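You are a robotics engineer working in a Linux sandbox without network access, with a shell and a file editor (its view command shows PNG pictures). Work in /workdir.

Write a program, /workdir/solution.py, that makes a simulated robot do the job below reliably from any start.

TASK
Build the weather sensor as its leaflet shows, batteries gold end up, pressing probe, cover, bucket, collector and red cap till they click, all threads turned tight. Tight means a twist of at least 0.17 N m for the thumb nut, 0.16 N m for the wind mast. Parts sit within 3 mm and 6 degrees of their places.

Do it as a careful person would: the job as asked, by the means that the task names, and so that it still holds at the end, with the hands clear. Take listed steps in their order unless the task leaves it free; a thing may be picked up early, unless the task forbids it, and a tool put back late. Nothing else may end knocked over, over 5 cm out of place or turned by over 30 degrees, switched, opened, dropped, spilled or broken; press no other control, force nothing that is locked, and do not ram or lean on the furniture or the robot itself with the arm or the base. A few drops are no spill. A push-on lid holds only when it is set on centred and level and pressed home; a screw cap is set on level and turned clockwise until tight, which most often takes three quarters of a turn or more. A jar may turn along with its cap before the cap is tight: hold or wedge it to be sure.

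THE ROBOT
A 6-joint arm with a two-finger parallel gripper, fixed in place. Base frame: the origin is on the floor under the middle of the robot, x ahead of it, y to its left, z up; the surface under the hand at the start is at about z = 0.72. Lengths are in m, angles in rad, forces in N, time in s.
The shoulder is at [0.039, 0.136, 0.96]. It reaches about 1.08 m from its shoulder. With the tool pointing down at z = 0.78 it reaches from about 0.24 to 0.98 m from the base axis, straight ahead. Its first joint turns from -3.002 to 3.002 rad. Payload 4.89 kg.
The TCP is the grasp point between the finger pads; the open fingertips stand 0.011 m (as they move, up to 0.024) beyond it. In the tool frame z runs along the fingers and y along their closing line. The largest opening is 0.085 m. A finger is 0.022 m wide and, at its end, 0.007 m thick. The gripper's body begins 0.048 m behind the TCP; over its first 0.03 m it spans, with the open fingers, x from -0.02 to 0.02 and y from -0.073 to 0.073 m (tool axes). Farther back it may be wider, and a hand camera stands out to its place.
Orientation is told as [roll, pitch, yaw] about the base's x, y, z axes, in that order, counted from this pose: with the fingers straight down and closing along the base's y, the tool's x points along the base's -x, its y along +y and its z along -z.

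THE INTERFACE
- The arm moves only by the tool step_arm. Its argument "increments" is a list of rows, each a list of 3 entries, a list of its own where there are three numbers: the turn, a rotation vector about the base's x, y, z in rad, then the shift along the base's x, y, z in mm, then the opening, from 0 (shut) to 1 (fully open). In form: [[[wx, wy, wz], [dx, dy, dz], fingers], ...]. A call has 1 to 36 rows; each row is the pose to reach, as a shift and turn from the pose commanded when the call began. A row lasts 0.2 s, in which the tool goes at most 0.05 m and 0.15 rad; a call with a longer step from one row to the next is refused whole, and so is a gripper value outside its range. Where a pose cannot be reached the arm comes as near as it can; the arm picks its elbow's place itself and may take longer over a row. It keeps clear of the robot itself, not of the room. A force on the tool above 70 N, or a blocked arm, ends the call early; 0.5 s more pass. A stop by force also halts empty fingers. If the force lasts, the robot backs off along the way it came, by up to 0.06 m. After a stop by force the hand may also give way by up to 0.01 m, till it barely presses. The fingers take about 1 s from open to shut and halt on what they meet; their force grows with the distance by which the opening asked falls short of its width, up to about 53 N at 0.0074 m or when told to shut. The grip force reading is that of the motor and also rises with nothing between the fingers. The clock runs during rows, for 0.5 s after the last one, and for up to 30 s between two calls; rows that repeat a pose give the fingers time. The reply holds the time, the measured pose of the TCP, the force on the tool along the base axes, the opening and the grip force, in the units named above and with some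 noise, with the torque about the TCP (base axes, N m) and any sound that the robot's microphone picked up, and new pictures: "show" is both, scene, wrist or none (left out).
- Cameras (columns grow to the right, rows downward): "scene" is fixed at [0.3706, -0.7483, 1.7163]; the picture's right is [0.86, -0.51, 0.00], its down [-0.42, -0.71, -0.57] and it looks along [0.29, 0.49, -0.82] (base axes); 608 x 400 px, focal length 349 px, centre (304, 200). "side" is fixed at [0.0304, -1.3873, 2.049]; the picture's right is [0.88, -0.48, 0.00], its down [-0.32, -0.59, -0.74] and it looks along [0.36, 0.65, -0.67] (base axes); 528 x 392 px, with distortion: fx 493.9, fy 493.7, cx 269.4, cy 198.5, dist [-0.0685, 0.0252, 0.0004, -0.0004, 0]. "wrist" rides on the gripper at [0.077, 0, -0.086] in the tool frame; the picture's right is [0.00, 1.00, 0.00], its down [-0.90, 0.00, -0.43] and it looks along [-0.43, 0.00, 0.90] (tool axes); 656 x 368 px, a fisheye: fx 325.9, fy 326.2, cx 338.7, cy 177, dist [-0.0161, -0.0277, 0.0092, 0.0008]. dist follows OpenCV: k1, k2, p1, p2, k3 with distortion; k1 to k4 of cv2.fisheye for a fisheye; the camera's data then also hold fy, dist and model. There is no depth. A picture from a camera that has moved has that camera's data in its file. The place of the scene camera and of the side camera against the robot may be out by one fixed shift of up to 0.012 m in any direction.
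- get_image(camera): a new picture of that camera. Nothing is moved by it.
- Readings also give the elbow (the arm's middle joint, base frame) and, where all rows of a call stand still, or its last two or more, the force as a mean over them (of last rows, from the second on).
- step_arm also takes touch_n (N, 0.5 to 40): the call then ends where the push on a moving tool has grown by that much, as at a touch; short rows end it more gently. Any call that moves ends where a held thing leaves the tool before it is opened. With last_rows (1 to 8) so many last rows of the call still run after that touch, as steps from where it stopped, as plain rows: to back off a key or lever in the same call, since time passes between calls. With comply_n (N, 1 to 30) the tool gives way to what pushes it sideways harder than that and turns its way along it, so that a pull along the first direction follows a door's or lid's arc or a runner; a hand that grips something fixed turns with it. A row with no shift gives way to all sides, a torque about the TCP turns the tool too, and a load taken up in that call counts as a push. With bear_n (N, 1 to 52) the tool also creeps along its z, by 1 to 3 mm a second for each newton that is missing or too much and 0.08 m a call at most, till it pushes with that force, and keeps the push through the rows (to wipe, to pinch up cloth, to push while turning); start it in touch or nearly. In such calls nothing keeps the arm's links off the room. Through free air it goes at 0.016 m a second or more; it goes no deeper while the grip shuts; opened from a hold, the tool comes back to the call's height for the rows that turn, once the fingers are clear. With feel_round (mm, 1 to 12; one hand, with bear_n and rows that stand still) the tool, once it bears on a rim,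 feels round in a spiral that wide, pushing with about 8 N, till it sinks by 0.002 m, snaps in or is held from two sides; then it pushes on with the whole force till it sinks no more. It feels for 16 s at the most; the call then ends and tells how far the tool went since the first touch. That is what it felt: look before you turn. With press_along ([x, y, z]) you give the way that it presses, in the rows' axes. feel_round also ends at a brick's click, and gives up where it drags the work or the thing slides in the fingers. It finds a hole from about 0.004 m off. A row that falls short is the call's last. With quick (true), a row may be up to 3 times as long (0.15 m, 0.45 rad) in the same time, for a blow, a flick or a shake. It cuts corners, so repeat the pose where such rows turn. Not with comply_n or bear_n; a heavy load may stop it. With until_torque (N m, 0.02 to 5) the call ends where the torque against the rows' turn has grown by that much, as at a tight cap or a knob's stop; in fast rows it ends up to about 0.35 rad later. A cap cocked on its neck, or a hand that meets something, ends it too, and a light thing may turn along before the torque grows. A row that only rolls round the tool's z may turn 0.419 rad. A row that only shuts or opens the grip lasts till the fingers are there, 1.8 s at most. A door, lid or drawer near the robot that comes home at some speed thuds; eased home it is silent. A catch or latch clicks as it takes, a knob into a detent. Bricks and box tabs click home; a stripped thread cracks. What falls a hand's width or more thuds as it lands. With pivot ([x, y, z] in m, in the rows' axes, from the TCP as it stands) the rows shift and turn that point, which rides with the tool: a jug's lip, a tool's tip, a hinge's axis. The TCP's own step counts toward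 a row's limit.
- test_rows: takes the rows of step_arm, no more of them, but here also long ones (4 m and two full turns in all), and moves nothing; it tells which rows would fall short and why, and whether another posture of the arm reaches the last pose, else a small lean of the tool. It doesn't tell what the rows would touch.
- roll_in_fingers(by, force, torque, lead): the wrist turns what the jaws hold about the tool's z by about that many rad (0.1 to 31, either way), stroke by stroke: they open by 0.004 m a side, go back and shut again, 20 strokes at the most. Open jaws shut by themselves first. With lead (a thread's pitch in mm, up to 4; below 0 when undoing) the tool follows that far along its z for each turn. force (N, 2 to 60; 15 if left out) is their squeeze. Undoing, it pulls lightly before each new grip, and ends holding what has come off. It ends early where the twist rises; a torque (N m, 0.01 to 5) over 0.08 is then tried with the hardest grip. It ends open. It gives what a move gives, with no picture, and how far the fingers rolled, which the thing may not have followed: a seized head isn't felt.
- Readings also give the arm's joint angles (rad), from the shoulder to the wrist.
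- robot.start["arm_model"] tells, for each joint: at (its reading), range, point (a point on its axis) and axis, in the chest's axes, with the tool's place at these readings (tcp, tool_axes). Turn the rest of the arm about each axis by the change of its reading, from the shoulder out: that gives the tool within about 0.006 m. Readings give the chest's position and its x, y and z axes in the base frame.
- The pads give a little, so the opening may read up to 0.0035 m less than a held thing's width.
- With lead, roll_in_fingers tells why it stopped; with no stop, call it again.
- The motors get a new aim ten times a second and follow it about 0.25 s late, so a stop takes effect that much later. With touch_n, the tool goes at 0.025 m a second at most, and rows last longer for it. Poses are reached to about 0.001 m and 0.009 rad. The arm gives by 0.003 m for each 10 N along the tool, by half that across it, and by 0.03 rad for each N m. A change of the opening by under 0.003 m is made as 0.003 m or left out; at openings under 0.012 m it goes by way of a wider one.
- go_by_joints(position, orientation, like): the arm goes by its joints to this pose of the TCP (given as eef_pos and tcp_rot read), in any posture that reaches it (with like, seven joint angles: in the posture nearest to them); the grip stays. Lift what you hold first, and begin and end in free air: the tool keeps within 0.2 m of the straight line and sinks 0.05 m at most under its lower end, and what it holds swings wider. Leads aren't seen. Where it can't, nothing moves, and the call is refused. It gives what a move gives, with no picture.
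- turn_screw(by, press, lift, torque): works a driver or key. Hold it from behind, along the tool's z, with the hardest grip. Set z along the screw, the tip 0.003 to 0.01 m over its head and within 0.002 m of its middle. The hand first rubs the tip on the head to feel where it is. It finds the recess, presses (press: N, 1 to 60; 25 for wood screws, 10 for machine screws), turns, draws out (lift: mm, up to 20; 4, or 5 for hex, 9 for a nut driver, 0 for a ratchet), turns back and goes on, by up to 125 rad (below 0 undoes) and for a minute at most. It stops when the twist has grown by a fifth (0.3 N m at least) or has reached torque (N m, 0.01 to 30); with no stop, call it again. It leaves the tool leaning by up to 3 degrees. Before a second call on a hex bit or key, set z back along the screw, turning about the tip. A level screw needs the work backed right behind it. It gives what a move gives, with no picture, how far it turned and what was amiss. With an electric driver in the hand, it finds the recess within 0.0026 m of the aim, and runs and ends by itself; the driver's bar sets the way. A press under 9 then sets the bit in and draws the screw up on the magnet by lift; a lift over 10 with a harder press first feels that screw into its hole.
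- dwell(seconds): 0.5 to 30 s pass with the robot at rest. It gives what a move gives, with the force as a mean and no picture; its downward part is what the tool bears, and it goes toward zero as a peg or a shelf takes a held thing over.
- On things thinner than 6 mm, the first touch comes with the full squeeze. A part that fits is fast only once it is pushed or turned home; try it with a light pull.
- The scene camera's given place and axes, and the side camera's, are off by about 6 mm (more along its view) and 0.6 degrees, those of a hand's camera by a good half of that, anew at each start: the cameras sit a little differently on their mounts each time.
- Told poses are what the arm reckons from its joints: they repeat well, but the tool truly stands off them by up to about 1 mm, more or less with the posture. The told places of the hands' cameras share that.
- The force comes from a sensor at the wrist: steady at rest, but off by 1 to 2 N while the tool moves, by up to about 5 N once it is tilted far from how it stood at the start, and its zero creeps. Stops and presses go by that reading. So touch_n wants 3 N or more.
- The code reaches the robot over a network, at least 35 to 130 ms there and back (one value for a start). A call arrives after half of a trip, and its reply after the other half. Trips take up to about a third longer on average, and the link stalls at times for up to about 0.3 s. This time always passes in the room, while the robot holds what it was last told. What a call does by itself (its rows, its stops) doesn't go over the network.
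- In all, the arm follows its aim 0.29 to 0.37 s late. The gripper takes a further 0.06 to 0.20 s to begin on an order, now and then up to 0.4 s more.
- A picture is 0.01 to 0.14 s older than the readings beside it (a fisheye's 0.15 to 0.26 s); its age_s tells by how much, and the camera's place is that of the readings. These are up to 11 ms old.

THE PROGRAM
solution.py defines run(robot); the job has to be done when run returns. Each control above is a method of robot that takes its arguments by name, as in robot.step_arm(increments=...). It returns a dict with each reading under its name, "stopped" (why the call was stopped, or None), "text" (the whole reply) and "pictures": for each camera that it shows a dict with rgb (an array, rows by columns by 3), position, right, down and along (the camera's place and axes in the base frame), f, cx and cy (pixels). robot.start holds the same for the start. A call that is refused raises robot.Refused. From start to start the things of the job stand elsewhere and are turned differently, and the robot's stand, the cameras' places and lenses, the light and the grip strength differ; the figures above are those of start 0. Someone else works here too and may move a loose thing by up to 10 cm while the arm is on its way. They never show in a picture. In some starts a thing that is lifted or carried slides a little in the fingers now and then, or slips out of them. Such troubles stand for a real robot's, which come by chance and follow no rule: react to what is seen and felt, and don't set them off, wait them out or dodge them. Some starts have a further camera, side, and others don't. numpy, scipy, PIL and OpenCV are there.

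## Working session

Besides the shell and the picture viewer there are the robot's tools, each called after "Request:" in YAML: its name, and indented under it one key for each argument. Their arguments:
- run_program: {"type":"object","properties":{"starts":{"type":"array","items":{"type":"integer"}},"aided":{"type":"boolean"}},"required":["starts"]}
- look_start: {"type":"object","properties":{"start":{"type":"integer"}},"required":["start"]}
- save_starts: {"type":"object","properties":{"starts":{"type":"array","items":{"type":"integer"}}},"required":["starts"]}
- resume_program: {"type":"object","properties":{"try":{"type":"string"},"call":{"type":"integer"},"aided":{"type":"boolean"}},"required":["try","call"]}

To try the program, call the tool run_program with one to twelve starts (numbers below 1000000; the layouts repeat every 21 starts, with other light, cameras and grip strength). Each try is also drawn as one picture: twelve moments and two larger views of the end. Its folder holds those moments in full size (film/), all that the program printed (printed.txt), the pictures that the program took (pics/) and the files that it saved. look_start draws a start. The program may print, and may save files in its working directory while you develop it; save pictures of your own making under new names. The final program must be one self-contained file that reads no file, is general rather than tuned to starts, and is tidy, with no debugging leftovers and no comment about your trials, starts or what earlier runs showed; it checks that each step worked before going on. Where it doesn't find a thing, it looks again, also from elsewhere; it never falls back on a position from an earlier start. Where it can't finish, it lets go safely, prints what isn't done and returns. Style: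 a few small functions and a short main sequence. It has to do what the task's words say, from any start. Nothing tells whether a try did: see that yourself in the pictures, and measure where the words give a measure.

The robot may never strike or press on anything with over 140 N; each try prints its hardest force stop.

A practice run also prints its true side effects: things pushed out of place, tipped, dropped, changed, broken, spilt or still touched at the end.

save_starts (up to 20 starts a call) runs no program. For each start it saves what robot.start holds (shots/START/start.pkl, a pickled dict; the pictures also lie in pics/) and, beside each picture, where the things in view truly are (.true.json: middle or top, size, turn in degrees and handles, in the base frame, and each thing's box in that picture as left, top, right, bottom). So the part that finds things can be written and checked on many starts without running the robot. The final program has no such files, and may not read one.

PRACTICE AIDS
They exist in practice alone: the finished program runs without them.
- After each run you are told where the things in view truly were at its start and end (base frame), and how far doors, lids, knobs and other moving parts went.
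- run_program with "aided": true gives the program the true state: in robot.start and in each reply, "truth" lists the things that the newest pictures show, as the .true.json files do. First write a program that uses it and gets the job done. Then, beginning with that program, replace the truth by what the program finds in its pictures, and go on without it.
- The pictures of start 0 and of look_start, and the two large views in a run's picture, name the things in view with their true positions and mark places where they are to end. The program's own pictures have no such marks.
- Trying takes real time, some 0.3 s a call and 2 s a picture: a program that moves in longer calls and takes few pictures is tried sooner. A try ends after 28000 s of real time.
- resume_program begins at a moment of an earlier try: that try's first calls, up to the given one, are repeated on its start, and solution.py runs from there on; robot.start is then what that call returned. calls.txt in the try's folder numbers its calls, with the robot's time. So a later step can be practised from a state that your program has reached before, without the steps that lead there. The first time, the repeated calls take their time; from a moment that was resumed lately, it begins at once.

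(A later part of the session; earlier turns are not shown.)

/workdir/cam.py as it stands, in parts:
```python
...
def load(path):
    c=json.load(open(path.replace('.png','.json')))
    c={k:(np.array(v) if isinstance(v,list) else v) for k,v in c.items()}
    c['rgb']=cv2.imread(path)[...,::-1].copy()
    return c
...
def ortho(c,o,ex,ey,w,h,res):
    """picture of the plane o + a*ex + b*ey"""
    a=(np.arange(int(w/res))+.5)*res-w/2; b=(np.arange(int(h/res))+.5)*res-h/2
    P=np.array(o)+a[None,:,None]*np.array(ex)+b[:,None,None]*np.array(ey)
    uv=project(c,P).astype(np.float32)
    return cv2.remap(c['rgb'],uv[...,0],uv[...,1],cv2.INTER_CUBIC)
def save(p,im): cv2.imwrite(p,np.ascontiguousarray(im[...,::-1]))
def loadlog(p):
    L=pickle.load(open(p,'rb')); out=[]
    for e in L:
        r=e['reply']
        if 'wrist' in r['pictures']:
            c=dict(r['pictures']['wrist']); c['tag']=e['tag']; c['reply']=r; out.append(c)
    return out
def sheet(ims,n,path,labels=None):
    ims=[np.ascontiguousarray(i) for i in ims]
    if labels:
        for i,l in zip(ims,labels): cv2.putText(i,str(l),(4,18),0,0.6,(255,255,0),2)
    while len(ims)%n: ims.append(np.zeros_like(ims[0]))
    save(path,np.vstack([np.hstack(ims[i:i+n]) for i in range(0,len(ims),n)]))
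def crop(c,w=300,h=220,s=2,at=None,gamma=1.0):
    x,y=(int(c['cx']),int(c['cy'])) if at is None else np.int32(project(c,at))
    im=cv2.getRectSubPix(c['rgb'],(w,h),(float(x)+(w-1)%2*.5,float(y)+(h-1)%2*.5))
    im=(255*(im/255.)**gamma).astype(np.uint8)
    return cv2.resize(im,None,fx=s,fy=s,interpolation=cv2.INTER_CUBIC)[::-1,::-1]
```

View /workdir/v/a.png

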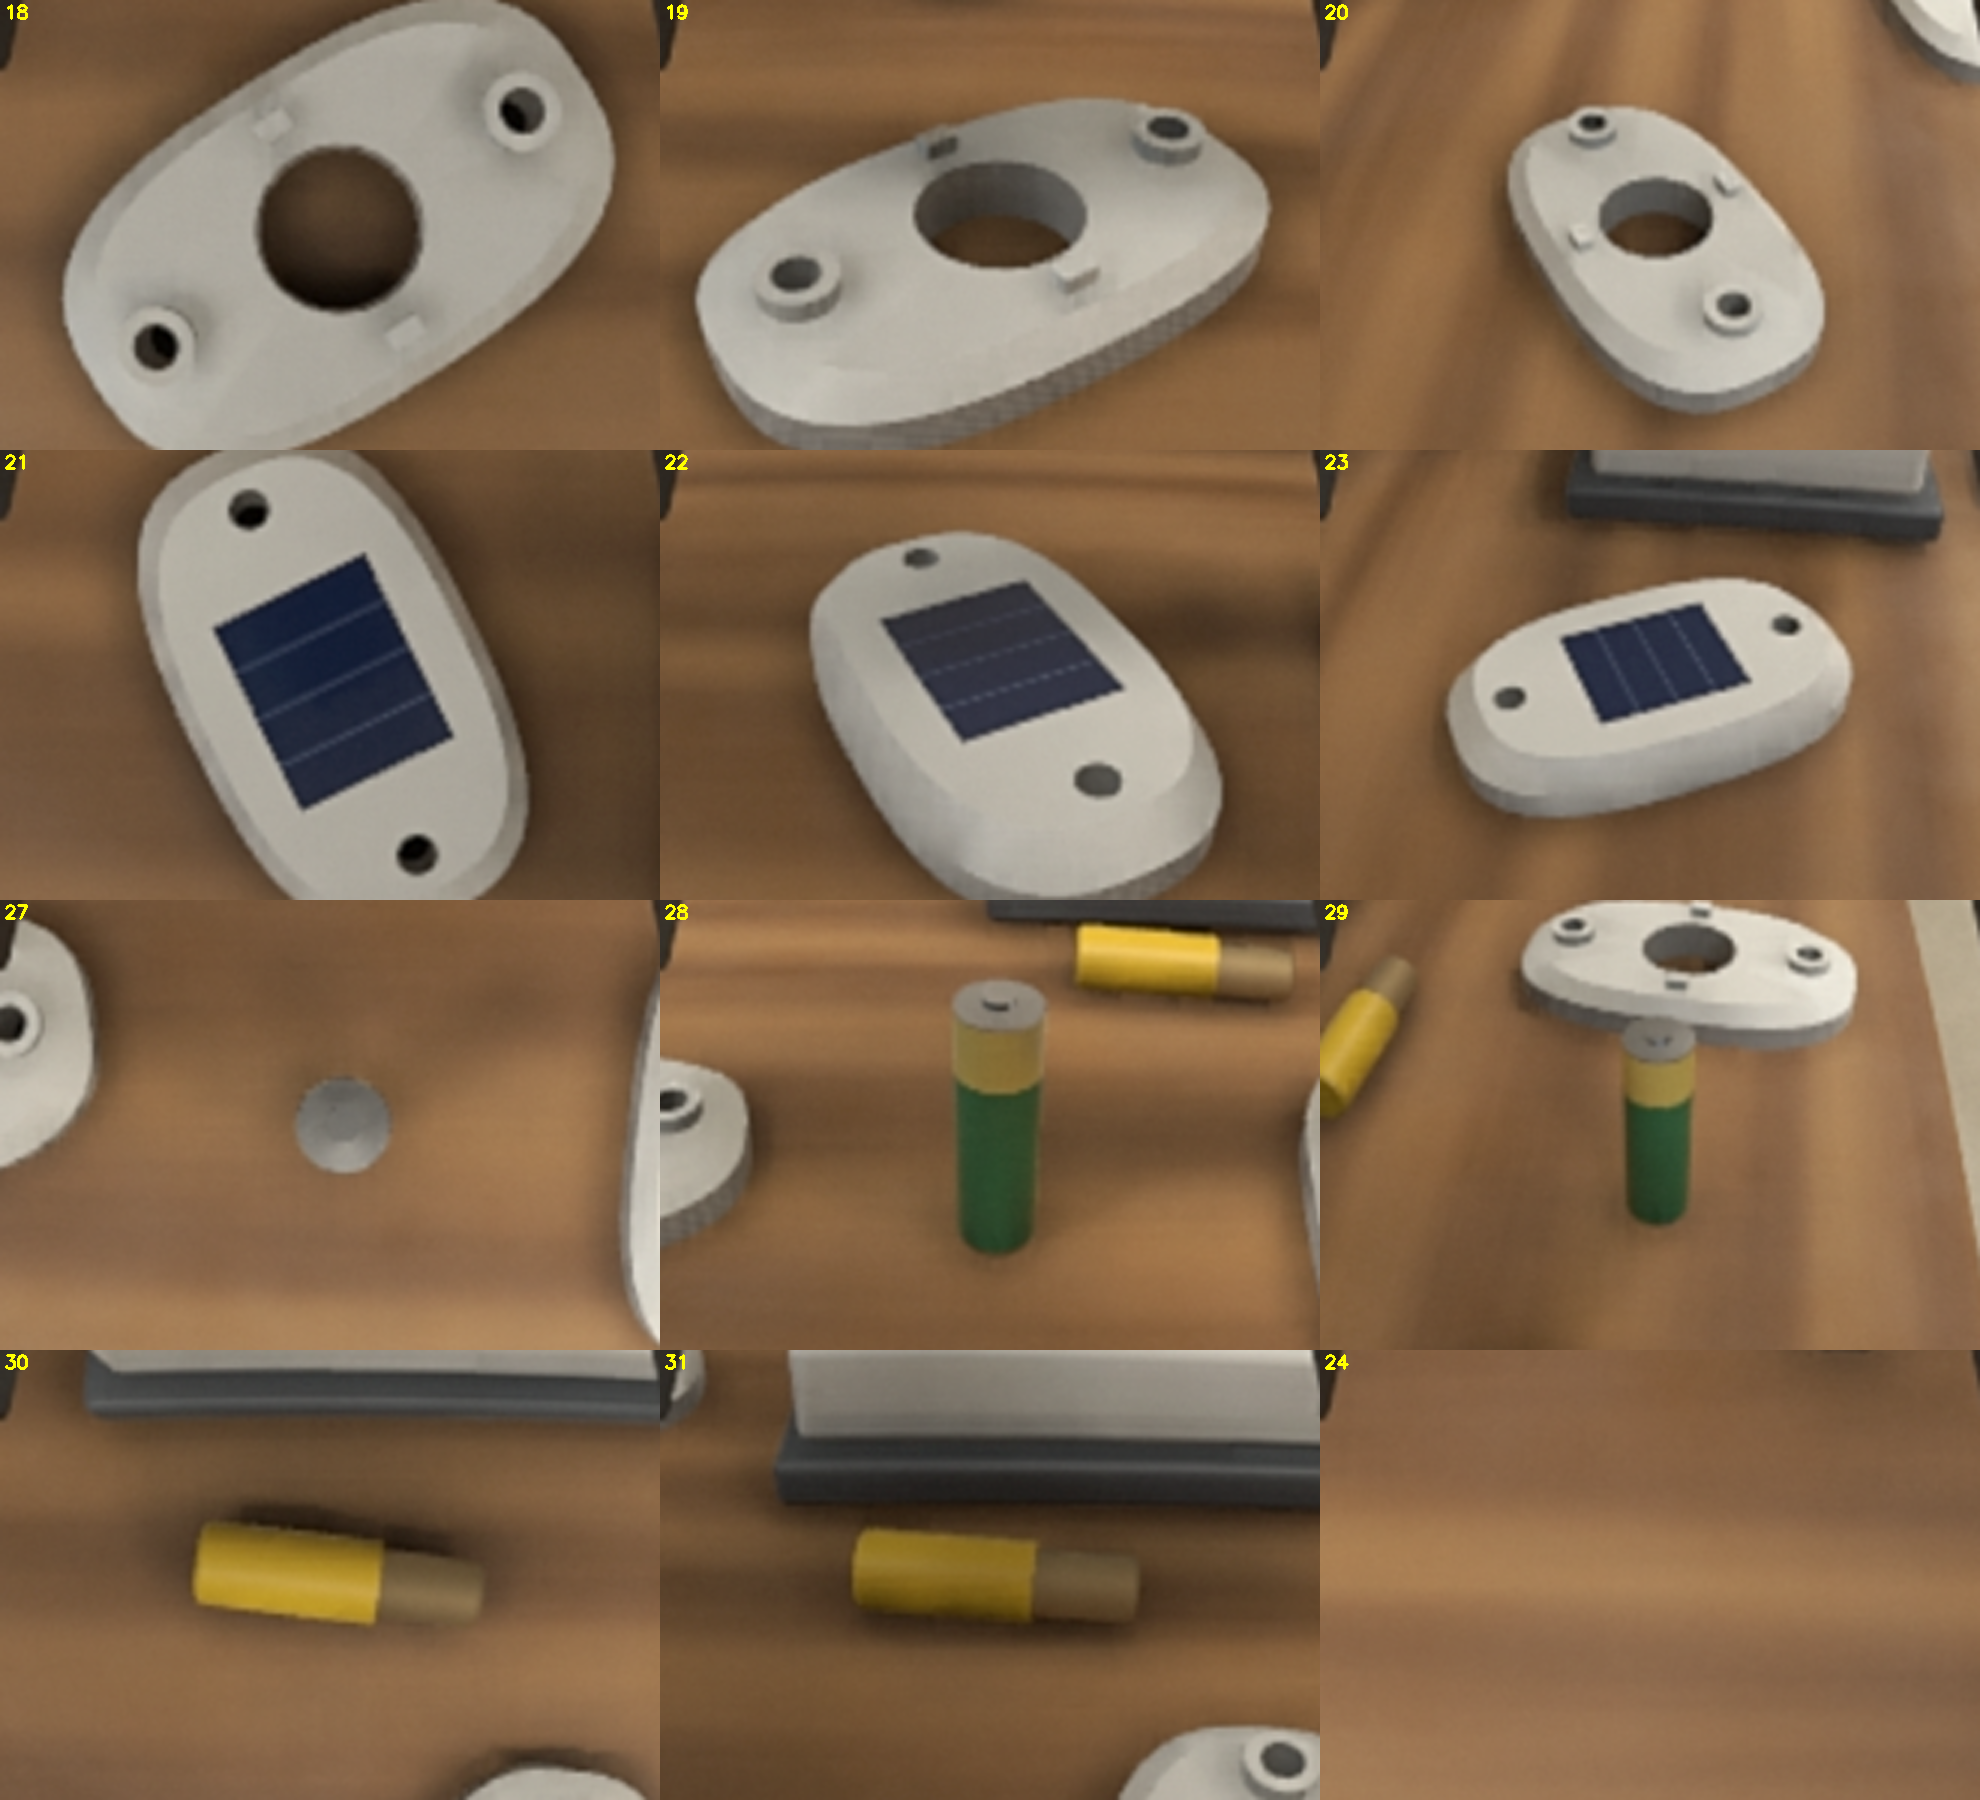

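View /workdir/v/b.png

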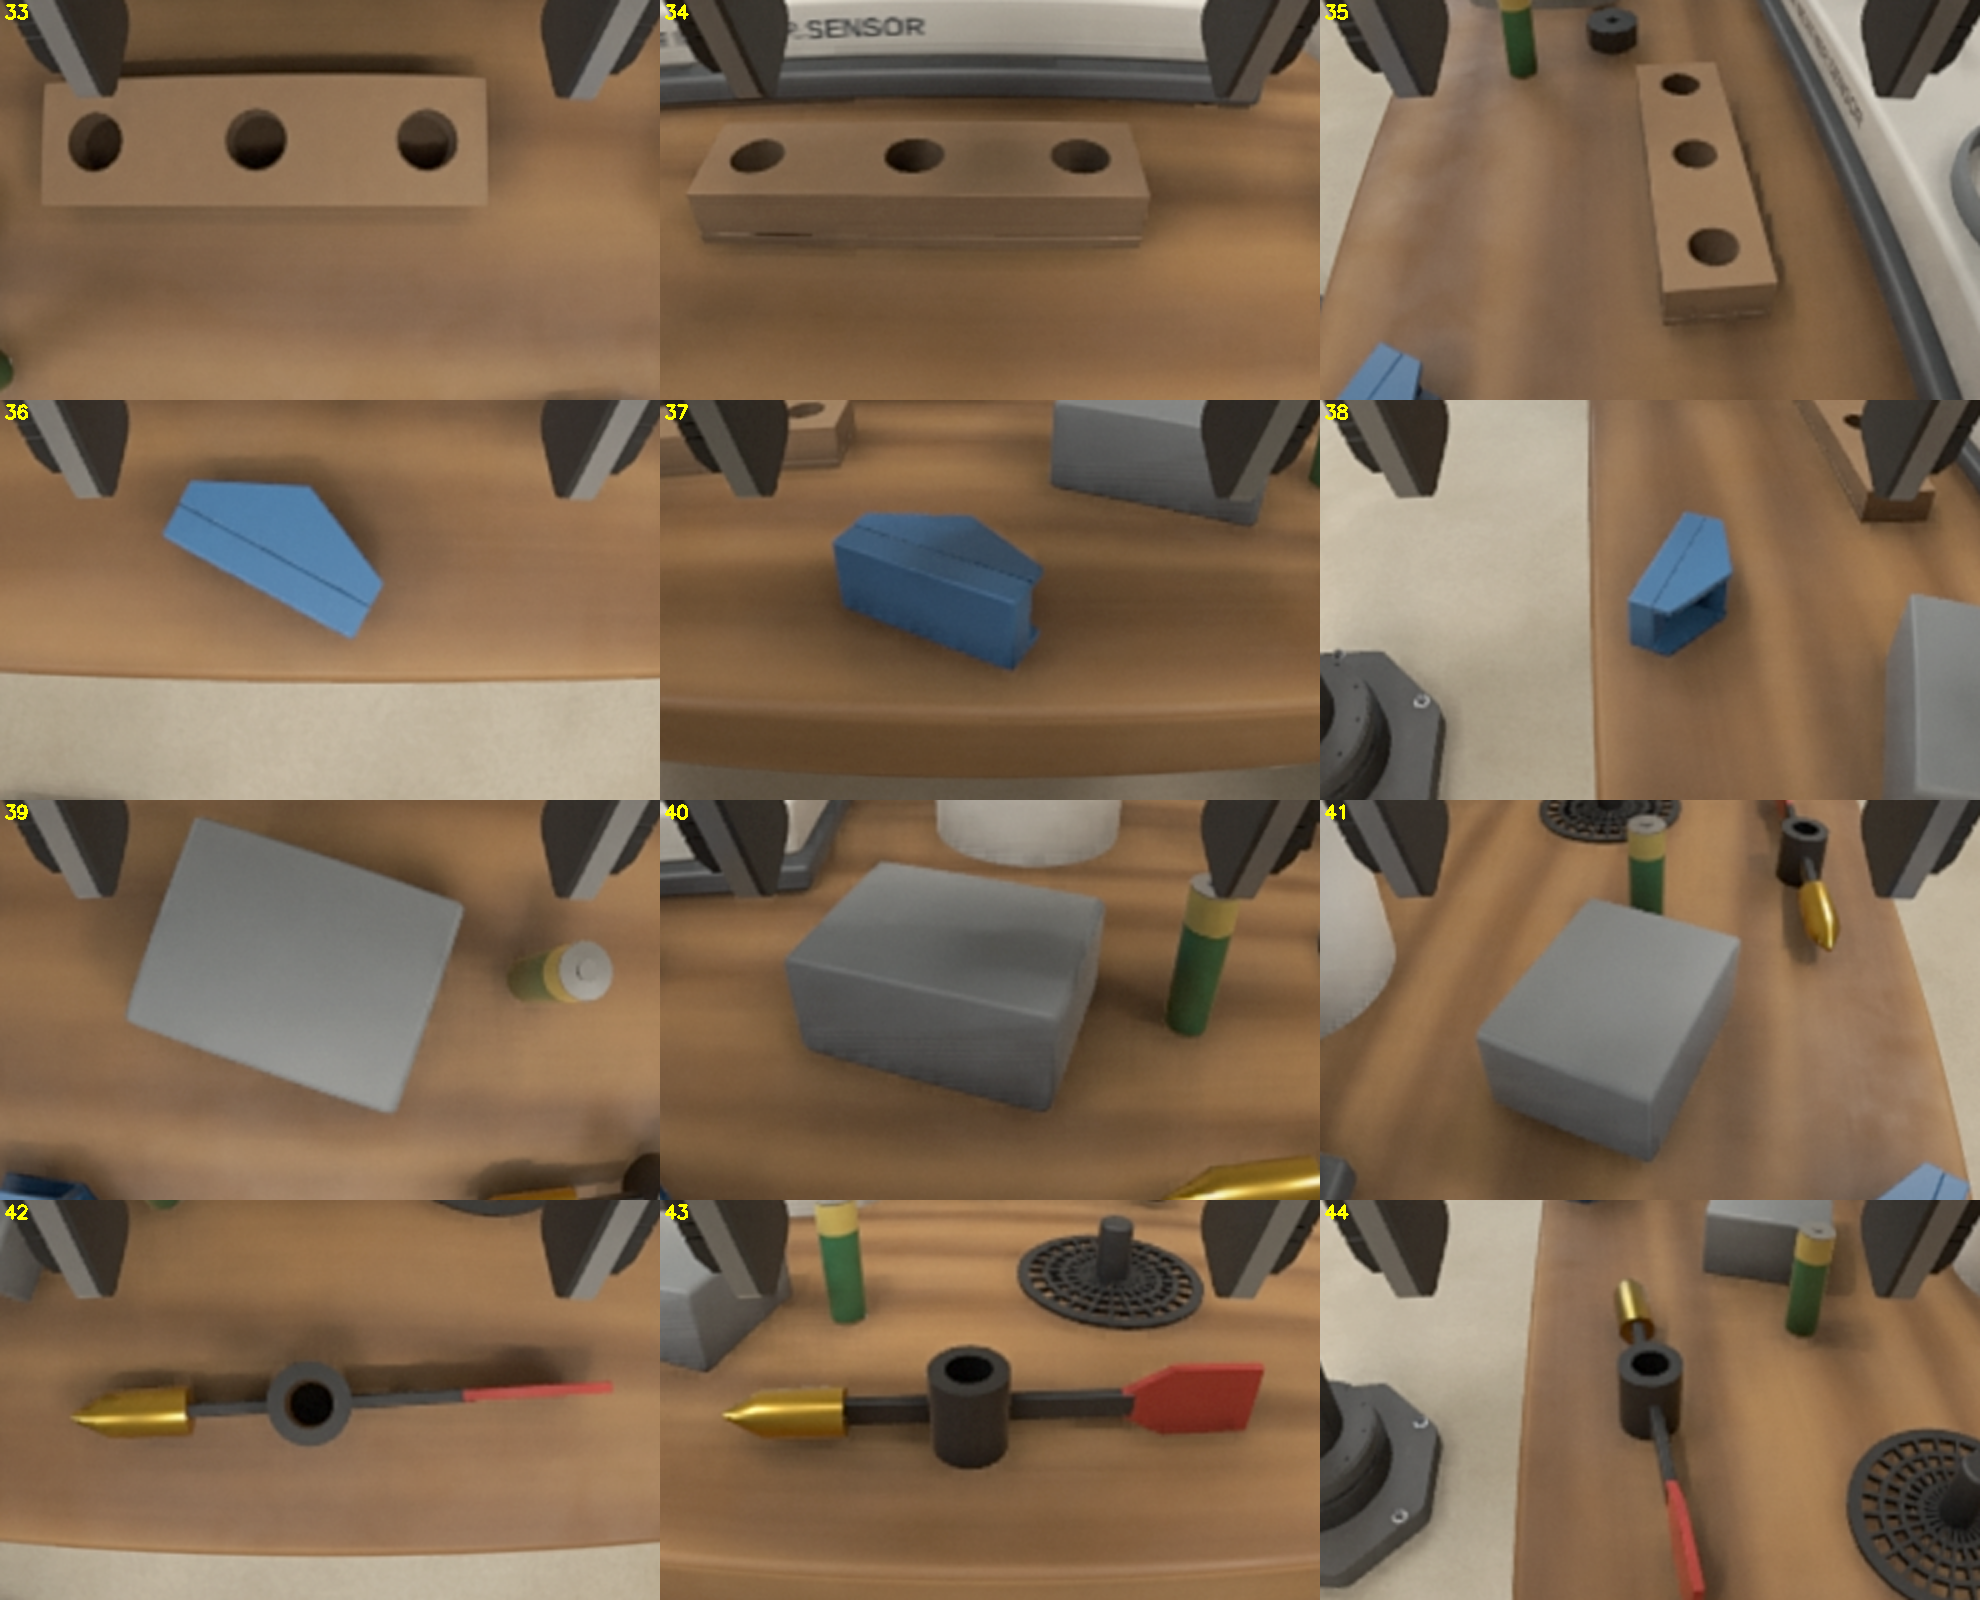

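```bash
cd /workdir; python3 - <<'E'
from cam import *
C=loadlog('runs/004_start0/log.pkl')
items=[(46,(0.654,-0.627,0.73)),(48,(0.778,-0.621,0.742)),(49,(0.778,-0.621,0.742)),(50,(0.778,-0.621,0.742)),(51,(0.766,-0.49,0.77)),(53,(0.766,-0.49,0.77)),(54,(0.84,-0.086,0.728)),(57,(0.885,-0.06,0.735)),(26,(0.852,0.191,0.728))]
sheet([crop(C[i],220,170,3,at=p,gamma=0.7) for i,p in items],3,'v/a.png',[i for i,p in items])
import json
from collections import defaultdict
D=defaultdict(list)
for s in range(20):
    th={}
    for c in ['scene','wrist','side']:
        for x in json.load(open(f'shots/{s}/pics/000_{c}.true.json'))['things']: th[(x['name'],tuple(x['centre']))]=x
    b=[x for x in th.values() if x['name']=='sensor bracket'][0]
    for x in th.values():
        D[x['name']].append((x['tilt'],x['foot_top_z'][0],x['foot_top_z'][1],round(np.hypot(x['centre'][0]-0.06,x['centre'][1]),2)))
for k,v in D.items(): print(k,set(a[:3] for a in v),min(a[3] for a in v),max(a[3] for a in v))
E
```

```text
sensor bracket {(0, 0.72, 0.862)} 0.51 0.78
shield plate {(0, 0.72, 0.735)} 0.31 1.06
solar roof {(0, 0.72, 0.734)} 0.45 1.0
green battery {(0, 0.72, 0.77)} 0.38 0.92
wind vane {(0, 0.72, 0.746)} 0.44 0.76
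cup rotor {(0, 0.72, 0.764)} 0.56 0.95
leaf guard {(0, 0.72, 0.747)} 0.58 0.95
temperature probe {(90, 0.719, 0.737), (90, 0.72, 0.736)} 0.36 0.92
thumb nut {(0, 0.72, 0.736)} 0.38 1.02
```

View /workdir/v/a.png

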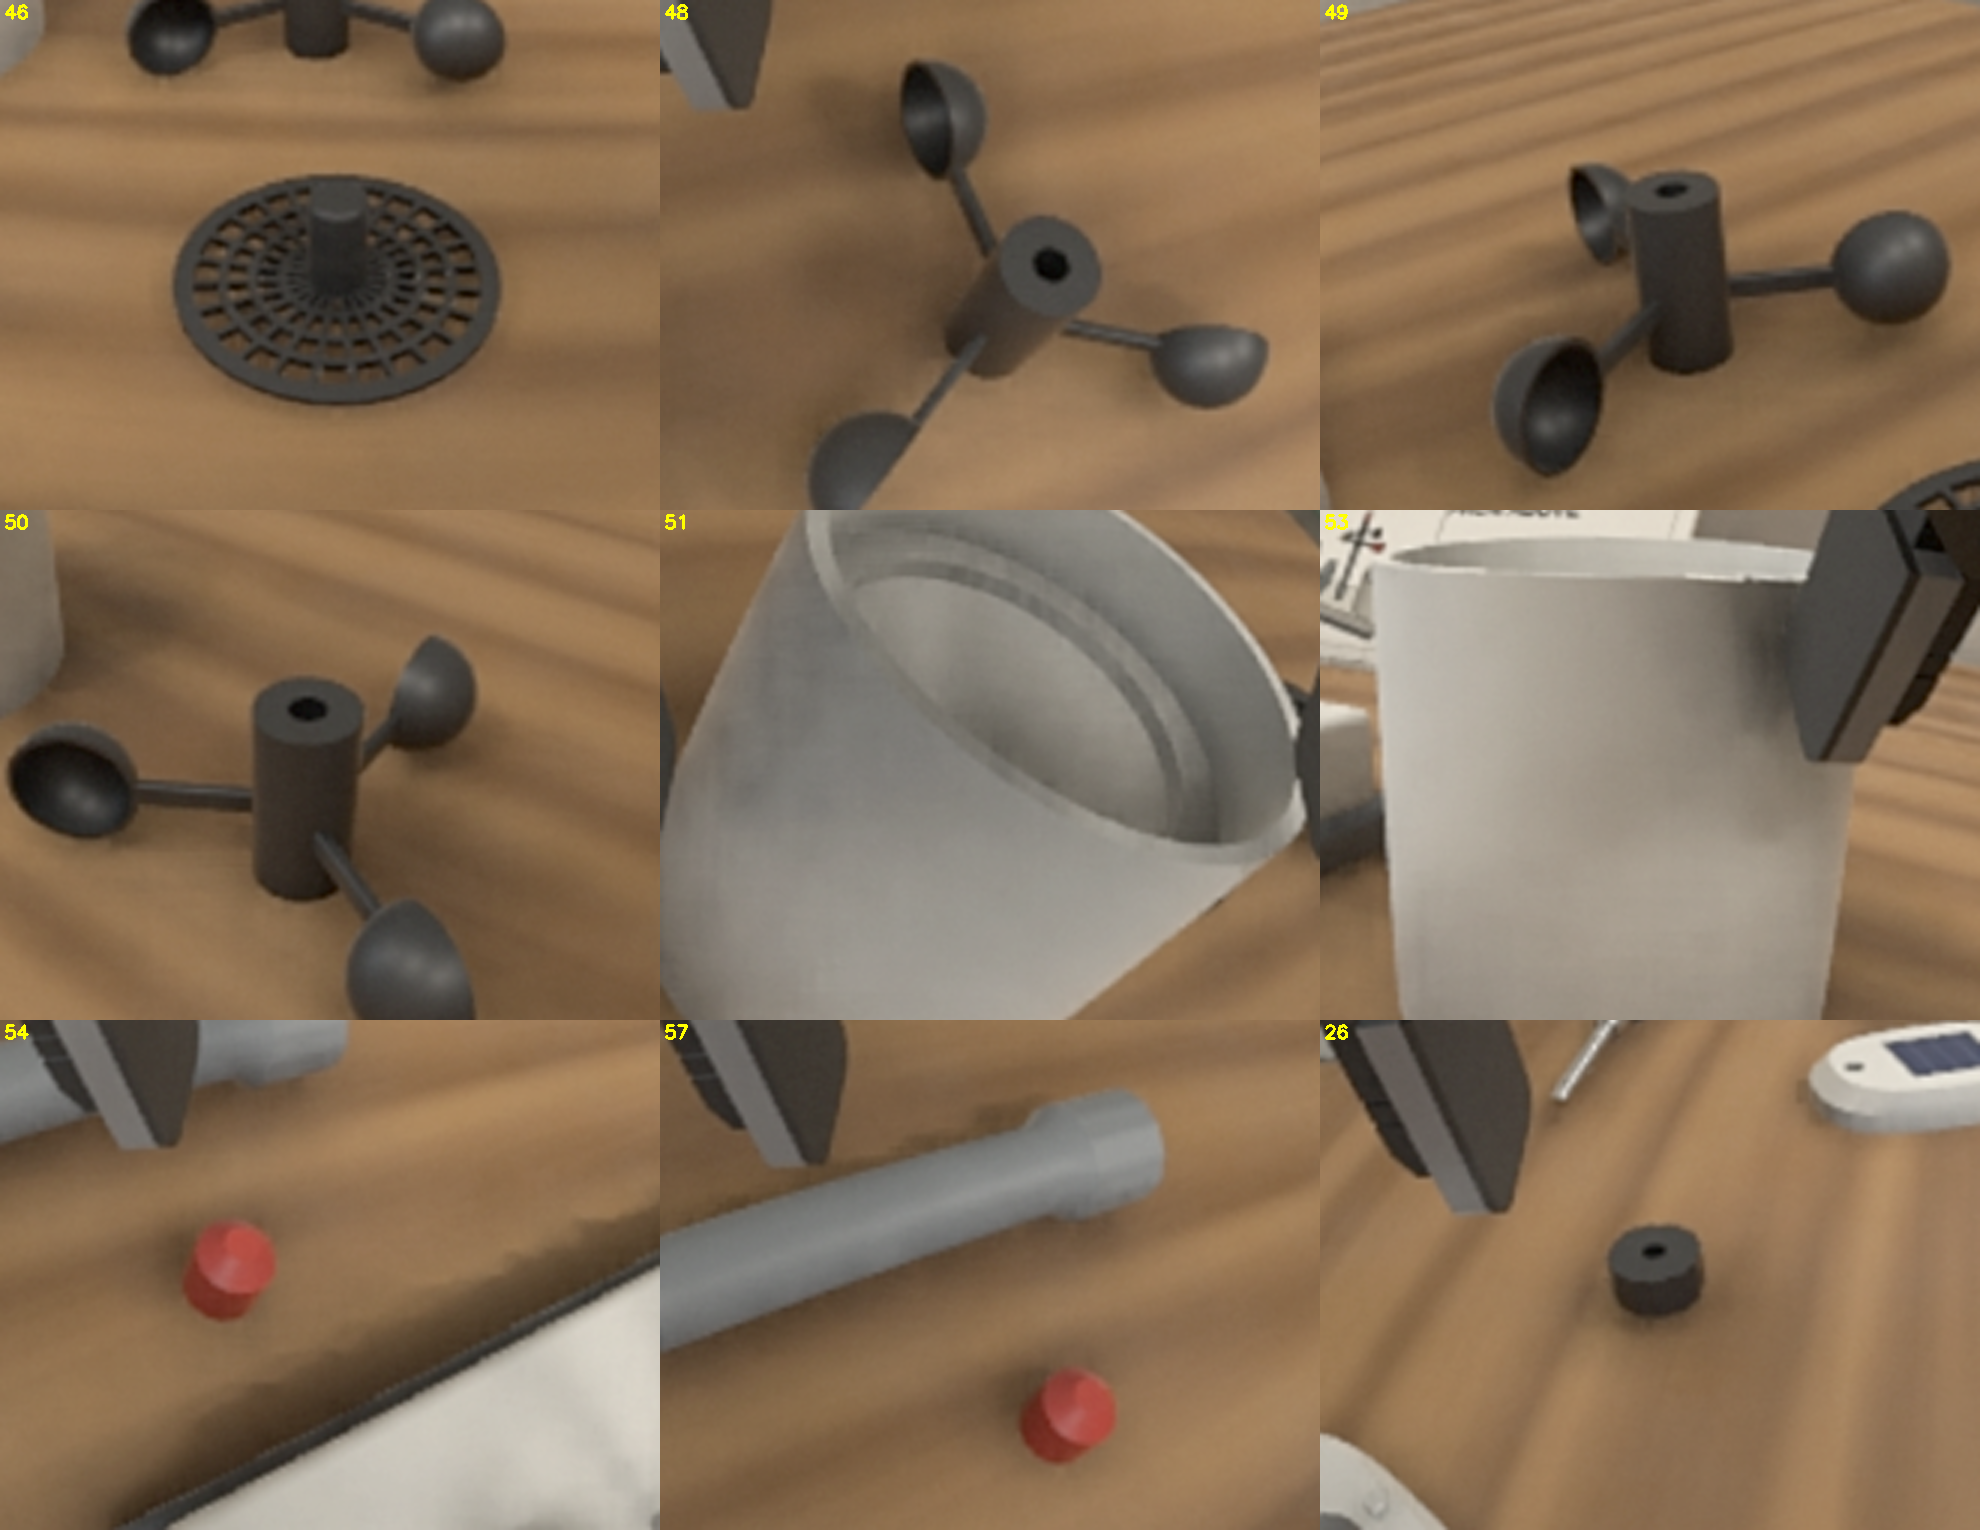

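Request:
save_starts:
  starts: [21,22,23,24,25,26,27,28,29,30,31,32,33,34,35,36,37,38,39,40]

```text
shots/21: start.pkl, pics/000_scene.true.json, pics/000_wrist.true.json, pics/000_side.true.json
shots/22: start.pkl, pics/000_scene.true.json, pics/000_wrist.true.json, pics/000_side.true.json
shots/23: start.pkl, pics/000_scene.true.json, pics/000_wrist.true.json, pics/000_side.true.json
shots/24: start.pkl, pics/000_scene.true.json, pics/000_wrist.true.json, pics/000_side.true.json
shots/25: start.pkl, pics/000_scene.true.json, pics/000_wrist.true.json, pics/000_side.true.json
shots/26: start.pkl, pics/000_scene.true.json, pics/000_wrist.true.json, pics/000_side.true.json
shots/27: start.pkl, pics/000_scene.true.json, pics/000_wrist.true.json, pics/000_side.true.json
shots/28: start.pkl, pics/000_scene.true.json, pics/000_wrist.true.json, pics/000_side.true.json
shots/29: start.pkl, pics/000_scene.true.json, pics/000_wrist.true.json, pics/000_side.true.json
shots/30: start.pkl, pics/000_scene.true.json, pics/000_wrist.true.json, pics/000_side.true.json
shots/31: start.pkl, pics/000_scene.true.json, pics/000_wrist.true.json, pics/000_side.true.json
shots/32: start.pkl, pics/000_scene.true.json, pics/000_wrist.true.json, pics/000_side.true.json
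shots/33: start.pkl, pics/000_scene.true.json, pics/000_wrist.true.json, pics/000_side.true.json
shots/34: start.pkl, pics/000_scene.true.json, pics/000_wrist.true.json, pics/000_side.true.json
shots/35: start.pkl, pics/000_scene.true.json, pics/000_wrist.true.json, pics/000_side.true.json
shots/36: start.pkl, pics/000_scene.true.json, pics/000_wrist.true.json, pics/000_side.true.json
shots/37: start.pkl, pics/000_scene.true.json, pics/000_wrist.true.json, pics/000_side.true.json
shots/38: start.pkl, pics/000_scene.true.json, pics/000_wrist.true.json, pics/000_side.true.json
shots/39: start.pkl, pics/000_scene.true.json, pics/000_wrist.true.json, pics/000_side.true.json
shots/40: start.pkl, pics/000_scene.true.json, pics/000_wrist.true.json, pics/000_side.true.json
```

```bash
cd /workdir; python3 - <<'E'
from cam import *
import json,os
for s in list(range(20))+[21,22,23,24]:
    th={}
    d=pickle.load(open(f'shots/{s}/start.pkl','rb'))
    for c in d['pictures']:
        for x in json.load(open(f'shots/{s}/pics/000_{c}.true.json'))['things']: th[(x['name'],tuple(x['centre']))]=x
    p0=d['arm_model']['point'][0]
    b=[x for x in th.values() if x['name']=='sensor bracket'][0]
    far=[(x['name'],x['centre'][:2],x['yaw'],round(float(np.hypot(x['centre'][0]-p0[0],x['centre'][1]-p0[1])),3)) for x in th.values()]
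    print(s,p0,d['chest position'],b['centre'][:2],b['yaw'],[f for f in far if f[3]>0.9 or f[3]<0.36])
for s in range(21,41):
    d=pickle.load(open(f'shots/{s}/start.pkl','rb')); w=d['pictures']['wrist']; print(s,list(d['pictures']),w['f'],w['cx'],w['cy'],w['dist'],d['eef_pos'])
E
```

```text
0 [0.06, 0.0, 0.0] [-0.0001, 0.0001, 0.96] [0.755, -0.2] -90.0 [('cup rotor', [0.778, -0.621], 1.0, 0.949)]
1 [0.06, 0.0, 0.0] [-0.0, 0.0001, 0.9601] [0.675, -0.392] -135.0 [('shield plate', [1.029, -0.122], 152.0, 0.977), ('solar roof', [0.964, -0.19], -51.0, 0.924), ('green battery', [0.651, -0.684], 161.0, 0.904), ('thumb nut', [0.943, -0.315], 140.0, 0.938)]
2 [0.06, 0.0, 0.0] [-0.0, -0.0, 0.96] [0.655, -0.2] -90.0 []
3 [0.06, 0.0, 0.0] [0.0003, -0.0001, 0.9599] [0.706, 0.292] -89.0 [('shield plate', [0.759, 0.769], -172.0, 1.039), ('shield plate', [0.626, 0.789], -16.0, 0.971), ('solar roof', [0.723, 0.62], 2.0, 0.908), ('thumb nut', [0.798, 0.556], 92.0, 0.924)]
4 [0.06, 0.0, 0.0] [0.0, -0.0, 0.9599] [0.723, -0.07] -90.0 []
5 [0.06, 0.0, 0.0] [-0.0, -0.0001, 0.96] [0.522, -0.387] -137.0 []
6 [0.06, 0.0, 0.0] [-0.0002, 0.0001, 0.96] [0.608, -0.329] -134.0 [('solar roof', [0.948, -0.201], 20.0, 0.91)]
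7 [0.06, 0.0, 0.0] [0.0001, -0.0001, 0.96] [0.742, -0.329] -135.0 [('shield plate', [0.936, -0.287], -142.0, 0.922), ('shield plate', [0.953, 0.16], 59.0, 0.907), ('shield plate', [1.096, 0.038], 8.0, 1.037), ('thumb nut', [1.021, -0.011], 101.0, 0.961)]
8 [0.06, 0.0, 0.0] [-0.0001, 0.0, 0.9598] [0.534, 0.251] -45.0 [('shield plate', [0.154, 0.311], -13.0, 0.325), ('temperature probe', [0.405, 0.095], 117.0, 0.358)]
9 [0.06, 0.0, 0.0] [-0.0, 0.0, 0.9598] [0.705, -0.05] -90.0 []
10 [0.06, 0.0, 0.0] [0.0, 0.0, 0.9602] [0.697, 0.246] -91.0 [('shield plate', [0.832, 0.618], -104.0, 0.989), ('shield plate', [0.672, 0.765], -24.0, 0.98)]
11 [0.06, 0.0, 0.0] [0.0001, 0.0001, 0.9601] [0.726, -0.324] 47.0 [('solar roof', [0.962, -0.113], 165.0, 0.909), ('thumb nut', [0.944, -0.26], -116.0, 0.921)]
12 [0.06, 0.0, 0.0] [0.0, -0.0, 0.96] [0.746, -0.322] -135.0 [('shield plate', [0.956, 0.127], -107.0, 0.905), ('shield plate', [1.117, -0.051], 94.0, 1.058), ('solar roof', [0.972, -0.25], 40.0, 0.946), ('green battery', [0.913, -0.353], -91.0, 0.923), ('temperature probe', [0.978, -0.044], -156.0, 0.919), ('thumb nut', [1.064, -0.152], -90.0, 1.015)]
13 [0.06, 0.0, 0.0] [0.0001, -0.0001, 0.96] [0.705, -0.05] -90.0 [('cup rotor', [0.901, -0.413], -86.0, 0.937)]
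14 [0.06, 0.0, 0.0] [0.0001, -0.0, 0.9601] [0.534, 0.18] -45.0 [('shield plate', [0.354, 0.108], 129.0, 0.313), ('shield plate', [0.211, 0.306], 119.0, 0.341)]
15 [0.06, 0.0, 0.0] [0.0002, -0.0001, 0.9599] [0.68, -0.473] -139.0 [('shield plate', [0.997, -0.151], -111.0, 0.949), ('solar roof', [0.916, -0.308], 59.0, 0.91), ('green battery', [0.833, -0.471], -27.0, 0.905), ('green battery', [0.742, -0.59], 80.0, 0.902), ('leaf guard', [0.465, -0.863], 72.0, 0.953), ('thumb nut', [0.928, -0.47], 47.0, 0.987)]
16 [0.06, 0.0, 0.0] [-0.0002, -0.0, 0.9602] [0.675, -0.392] -135.0 [('shield plate', [0.984, -0.244], -116.0, 0.956), ('thumb nut', [1.043, -0.141], 73.0, 0.993)]
17 [0.06, 0.0, 0.0] [-0.0002, -0.0001, 0.96] [0.675, -0.463] -135.0 [('shield plate', [0.906, -0.328], -26.0, 0.907), ('shield plate', [0.981, -0.038], -140.0, 0.922), ('solar roof', [1.054, -0.116], 140.0, 1.001)]
18 [0.06, 0.0, 0.0] [0.0001, -0.0002, 0.96] [0.707, 0.135] -91.0 [('shield plate', [0.768, 0.657], 4.0, 0.966)]
19 [0.06, 0.0, 0.0] [-0.0001, 0.0001, 0.9601] [0.534, 0.251] -45.0 []
21 [0.06, 0.0, 0.0] [0.0001, -0.0001, 0.96] [0.755, -0.2] -90.0 [('cup rotor', [0.779, -0.62], 1.0, 0.949)]
22 [0.06, 0.0, 0.0] [-0.0001, 0.0001, 0.96] [0.675, -0.392] -135.0 [('shield plate', [1.029, -0.122], 152.0, 0.977), ('solar roof', [0.964, -0.19], -51.0, 0.924), ('green battery', [0.651, -0.684], 161.0, 0.904), ('thumb nut', [0.943, -0.315], 140.0, 0.938)]
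23 [0.06, 0.0, 0.0] [-0.0001, -0.0, 0.9601] [0.655, -0.2] -90.0 []
24 [0.06, 0.0, 0.0] [-0.0001, 0.0001, 0.9601] [0.706, 0.292] -89.0 [('shield plate', [0.759, 0.769], -172.0, 1.039), ('shield plate', [0.627, 0.789], -16.0, 0.972), ('solar roof', [0.723, 0.619], 2.0, 0.907), ('thumb nut', [0.798, 0.556], 92.0, 0.924)]
21 ['scene', 'wrist', 'side'] 325.9 338.7 177.0 [-0.0161 -0.0277  0.0092  0.0008] [0.4237, -0.3471, 0.9716]
22 ['scene', 'wrist', 'side'] 325.9 338.7 177.0 [-0.0161 -0.0277  0.0092  0.0008] [0.4592, -0.0699, 1.0232]
23 ['scene', 'wrist', 'side'] 325.9 338.7 177.0 [-0.0161 -0.0277  0.0092  0.0008] [0.6004, 0.0716, 1.0737]
24 ['scene', 'wrist', 'side'] 325.9 338.7 177.0 [-0.0161 -0.0277  0.0092  0.0008] [0.4717, 0.4414, 1.0183]
25 ['scene', 'wrist', 'side'] 325.9 338.7 177.0 [-0.0161 -0.0277  0.0092  0.0008] [0.5387, 0.1692, 1.0686]
26 ['scene', 'wrist', 'side'] 325.9 338.7 177.0 [-0.0161 -0.0277  0.0092  0.0008] [0.575, -0.0921, 1.0476]
27 ['scene', 'wrist', 'side'] 325.9 338.7 177.0 [-0.0161 -0.0277  0.0092  0.0008] [0.4322, -0.4477, 0.972]
28 ['scene', 'wrist', 'side'] 325.9 338.7 177.0 [-0.0161 -0.0277  0.0092  0.0008] [0.5425, -0.1754, 1.0087]
29 ['scene', 'wrist', 'side'] 325.9 338.7 177.0 [-0.0161 -0.0277  0.0092  0.0008] [0.5073, 0.2391, 0.9958]
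30 ['scene', 'wrist', 'side'] 325.9 338.7 177.0 [-0.0161 -0.0277  0.0092  0.0008] [0.4585, -0.1987, 1.0688]
31 ['scene', 'wrist', 'side'] 325.9 338.7 177.0 [-0.0161 -0.0277  0.0092  0.0008] [0.3332, 0.4708, 1.0535]
32 ['scene', 'wrist', 'side'] 325.9 338.7 177.0 [-0.0161 -0.0277  0.0092  0.0008] [0.5467, 0.1237, 1.0722]
33 ['scene', 'wrist', 'side'] 325.9 338.7 177.0 [-0.0161 -0.0277  0.0092  0.0008] [0.5597, -0.0273, 1.08]
34 ['scene', 'wrist', 'side'] 325.9 338.7 177.0 [-0.0161 -0.0277  0.0092  0.0008] [0.4251, 0.2513, 1.0313]
35 ['scene', 'wrist', 'side'] 325.9 338.7 177.0 [-0.0161 -0.0277  0.0092  0.0008] [0.5408, 0.2231, 0.9864]
36 ['scene', 'wrist', 'side'] 325.9 338.7 177.0 [-0.0161 -0.0277  0.0092  0.0008] [0.4783, -0.3246, 0.9804]
37 ['scene', 'wrist', 'side'] 325.9 338.7 177.0 [-0.0161 -0.0277  0.0092  0.0008] [0.2992, -0.5541, 1.0602]
38 ['scene', 'wrist', 'side'] 325.9 338.7 177.0 [-0.0161 -0.0277  0.0092  0.0008] [0.4865, -0.3331, 1.0582]
39 ['scene', 'wrist', 'side'] 325.9 338.7 177.0 [-0.0161 -0.0277  0.0092  0.0008] [0.545, 0.1318, 1.0649]
40 ['scene', 'wrist', 'side'] 325.9 338.7 177.0 [-0.0161 -0.0277  0.0092  0.0008] [0.5509, 0.1006, 1.0134]
```

```bash
cd /workdir; cat >> cam.py <<'E'
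def grid(im,w,h,res,step=0.01):
    im=im.copy(); H,W=im.shape[:2]; ov=im.copy()
    for k in range(-40,41):
        x=int(round(W/2+k*step/res-.5)); y=int(round(H/2+k*step/res-.5))
        col=(255,0,0) if k==0 else (0,255,255)
        if 0<=x<W: cv2.line(ov,(x,0),(x,H),col,1); cv2.putText(im,str(int(round(k*step*1000))),(x+2,12),0,0.4,(255,255,0),1)
        if 0<=y<H: cv2.line(ov,(0,y),(W,y),col,1); cv2.putText(im,str(int(round(-k*step*1000))),(2,y-2),0,0.4,(255,255,0),1)
    return cv2.addWeighted(im,0.75,ov,0.25,0)
def og(c,o,ex,ey,w,h,res,gamma=0.8):
    im=ortho(c,o,ex,ey,w,h,res); im=(255*(im/255.)**gamma).astype(np.uint8)
    return grid(im,w,h,res)
E
python3 - <<'E'
from cam import *
C=loadlog('runs/004_start0/log.pkl')
X=np.array([1,0,0.]);Y=np.array([0,1,0.]);Z=np.array([0,0,1.])
A=og(C[12],(0.755,-0.07,0.76),-Y,-X,0.15,0.12,0.00025)
B=og(C[13],(0.755,-0.20,0.785),-Y,-X,0.15,0.12,0.00025)
D=og(C[14],(0.755,-0.33,0.77),-Y,-X,0.15,0.12,0.00025)
E=og(C[15],(0.755,-0.07,0.81),-Y,-Z,0.15,0.12,0.00025)
F=og(C[16],(0.755,-0.20,0.78),-Y,-Z,0.15,0.12,0.00025)
G=og(C[17],(0.705,-0.33,0.75),-Y,-Z,0.15,0.12,0.00025)
sheet([A,B,D,E,F,G],3,'v/a.png')
E
```

```text
(no output)
```

View /workdir/v/a.png

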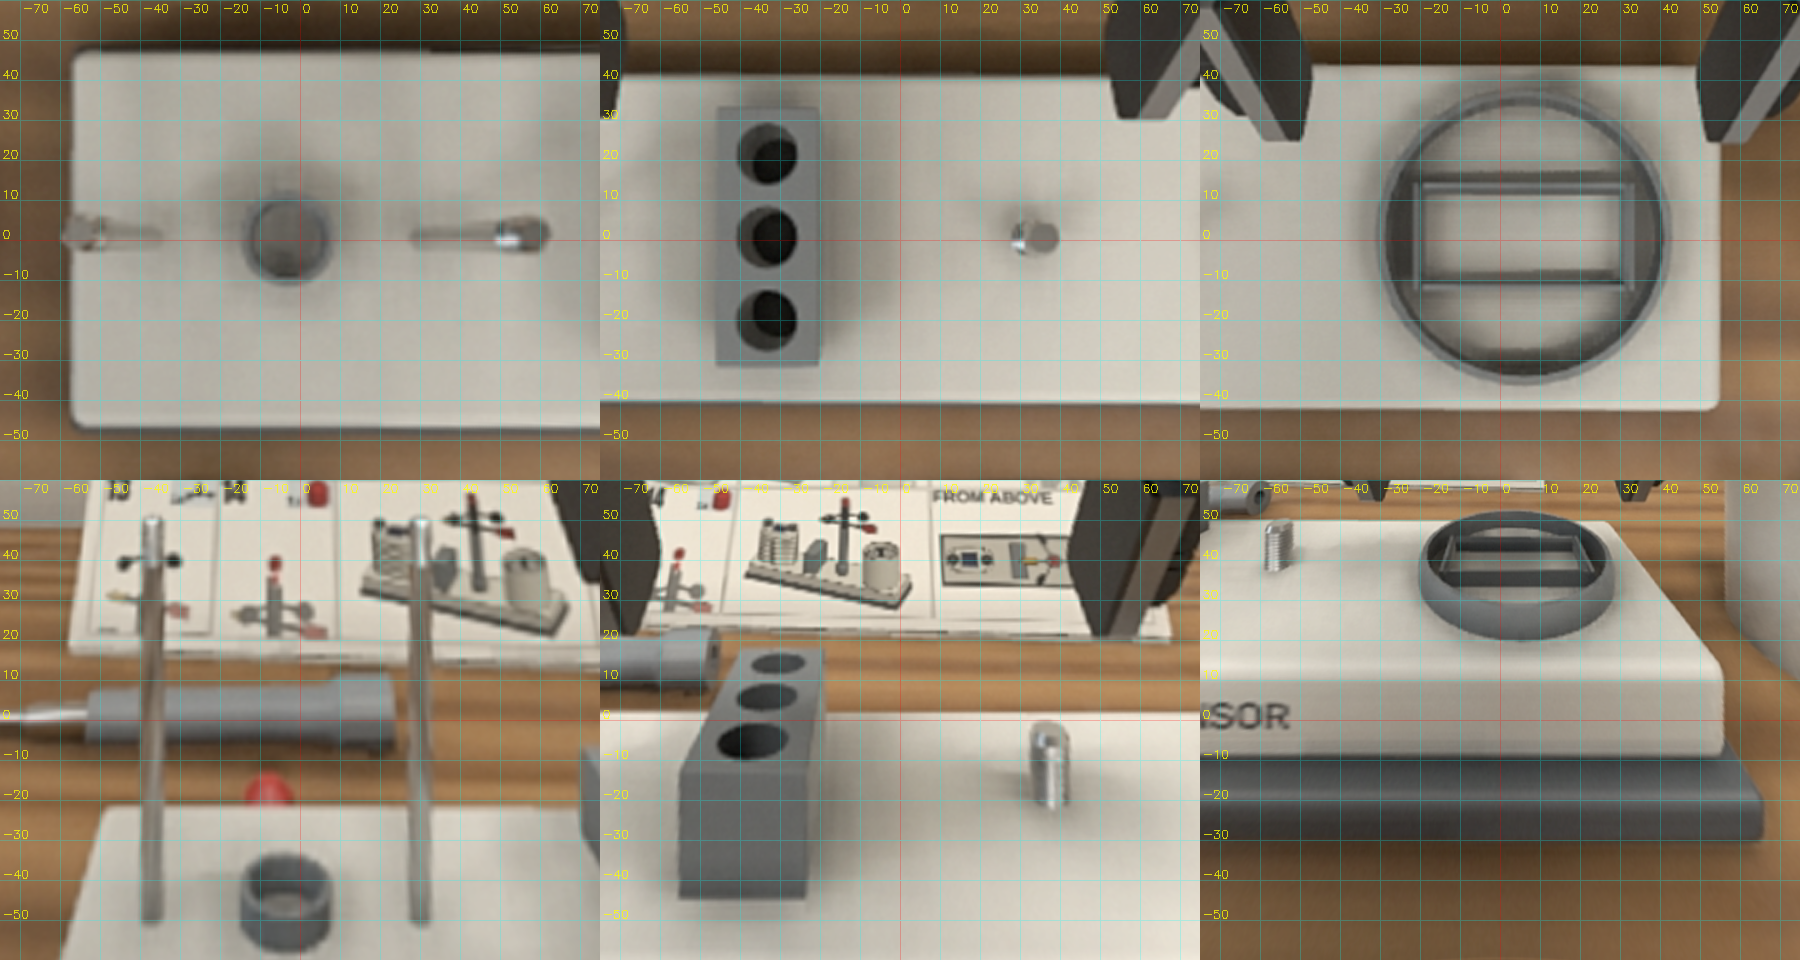

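```bash
cd /workdir; python3 - <<'E'
from cam import *
C=loadlog('runs/004_start0/log.pkl')
X=np.array([1,0,0.]);Y=np.array([0,1,0.]);Z=np.array([0,0,1.])
def ax(d): a=np.radians(d); return np.array([np.cos(a),np.sin(a),0]),np.array([np.sin(a),-np.cos(a),0])
r=0.00025;w,h=0.12,0.08
ims=[og(C[18],(0.692,0.215,0.731),*ax(-57),w,h,r),
og(C[21],(0.779,0.063,0.734),*ax(-154),w,h,r),
og(C[30],(0.669,-0.055,0.728),*ax(-97),w,h,r),
og(C[36],(0.532,-0.393,0.742),*ax(-118),w,h,r),
og(C[39],(0.617,-0.467,0.75),*ax(-108),w,h,r),
og(C[43],(0.557,-0.55,0.72),ax(-87)[0],-Z,w,h,r),
og(C[43],(0.557,-0.61,0.72),ax(-87)[0],-Z,w,h,r),
og(C[46],(0.654,-0.627,0.72),-Y,-Z,w,h,r),
og(C[49],(0.766,-0.622,0.74),-Y,-Z,w,h,r),
og(C[48],(0.766,-0.622,0.738),-Y,-X,w,h,r),
og(C[54],(0.84,-0.086,0.72),-Y,-X,w,h,r),
og(C[34],(0.61,-0.296,0.72),-Y,-Z,w,h,r),
]
A=np.vstack([np.hstack(ims[i:i+4]) for i in range(0,12,4)])
B=og(C[0],(0.885,-0.04,0.731),-Y,-X,0.24,0.06,0.00025)
B2=og(C[15],(0.885,-0.04,0.731),-Y,-X,0.24,0.06,0.00025)
c=load('runs/003_start0/pics/024_wrist.png');c2=load('runs/003_start0/pics/027_wrist.png')
D=np.hstack([og(c,(0.766,-0.49,0.80),-Y,-X,0.12,0.11,r),og(c2,(0.766,-0.49,0.80),-Y,-X,0.12,0.11,r),og(c,(0.766,-0.49,0.72),-Y,-X,0.12,0.11,r),og(C[33],(0.629,-0.296,0.738),-Y,-X,0.12,0.11,r)])
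save('v/a.png',np.vstack([A,np.hstack([B,B2]),D]))
E
```

```text
(no output)
```

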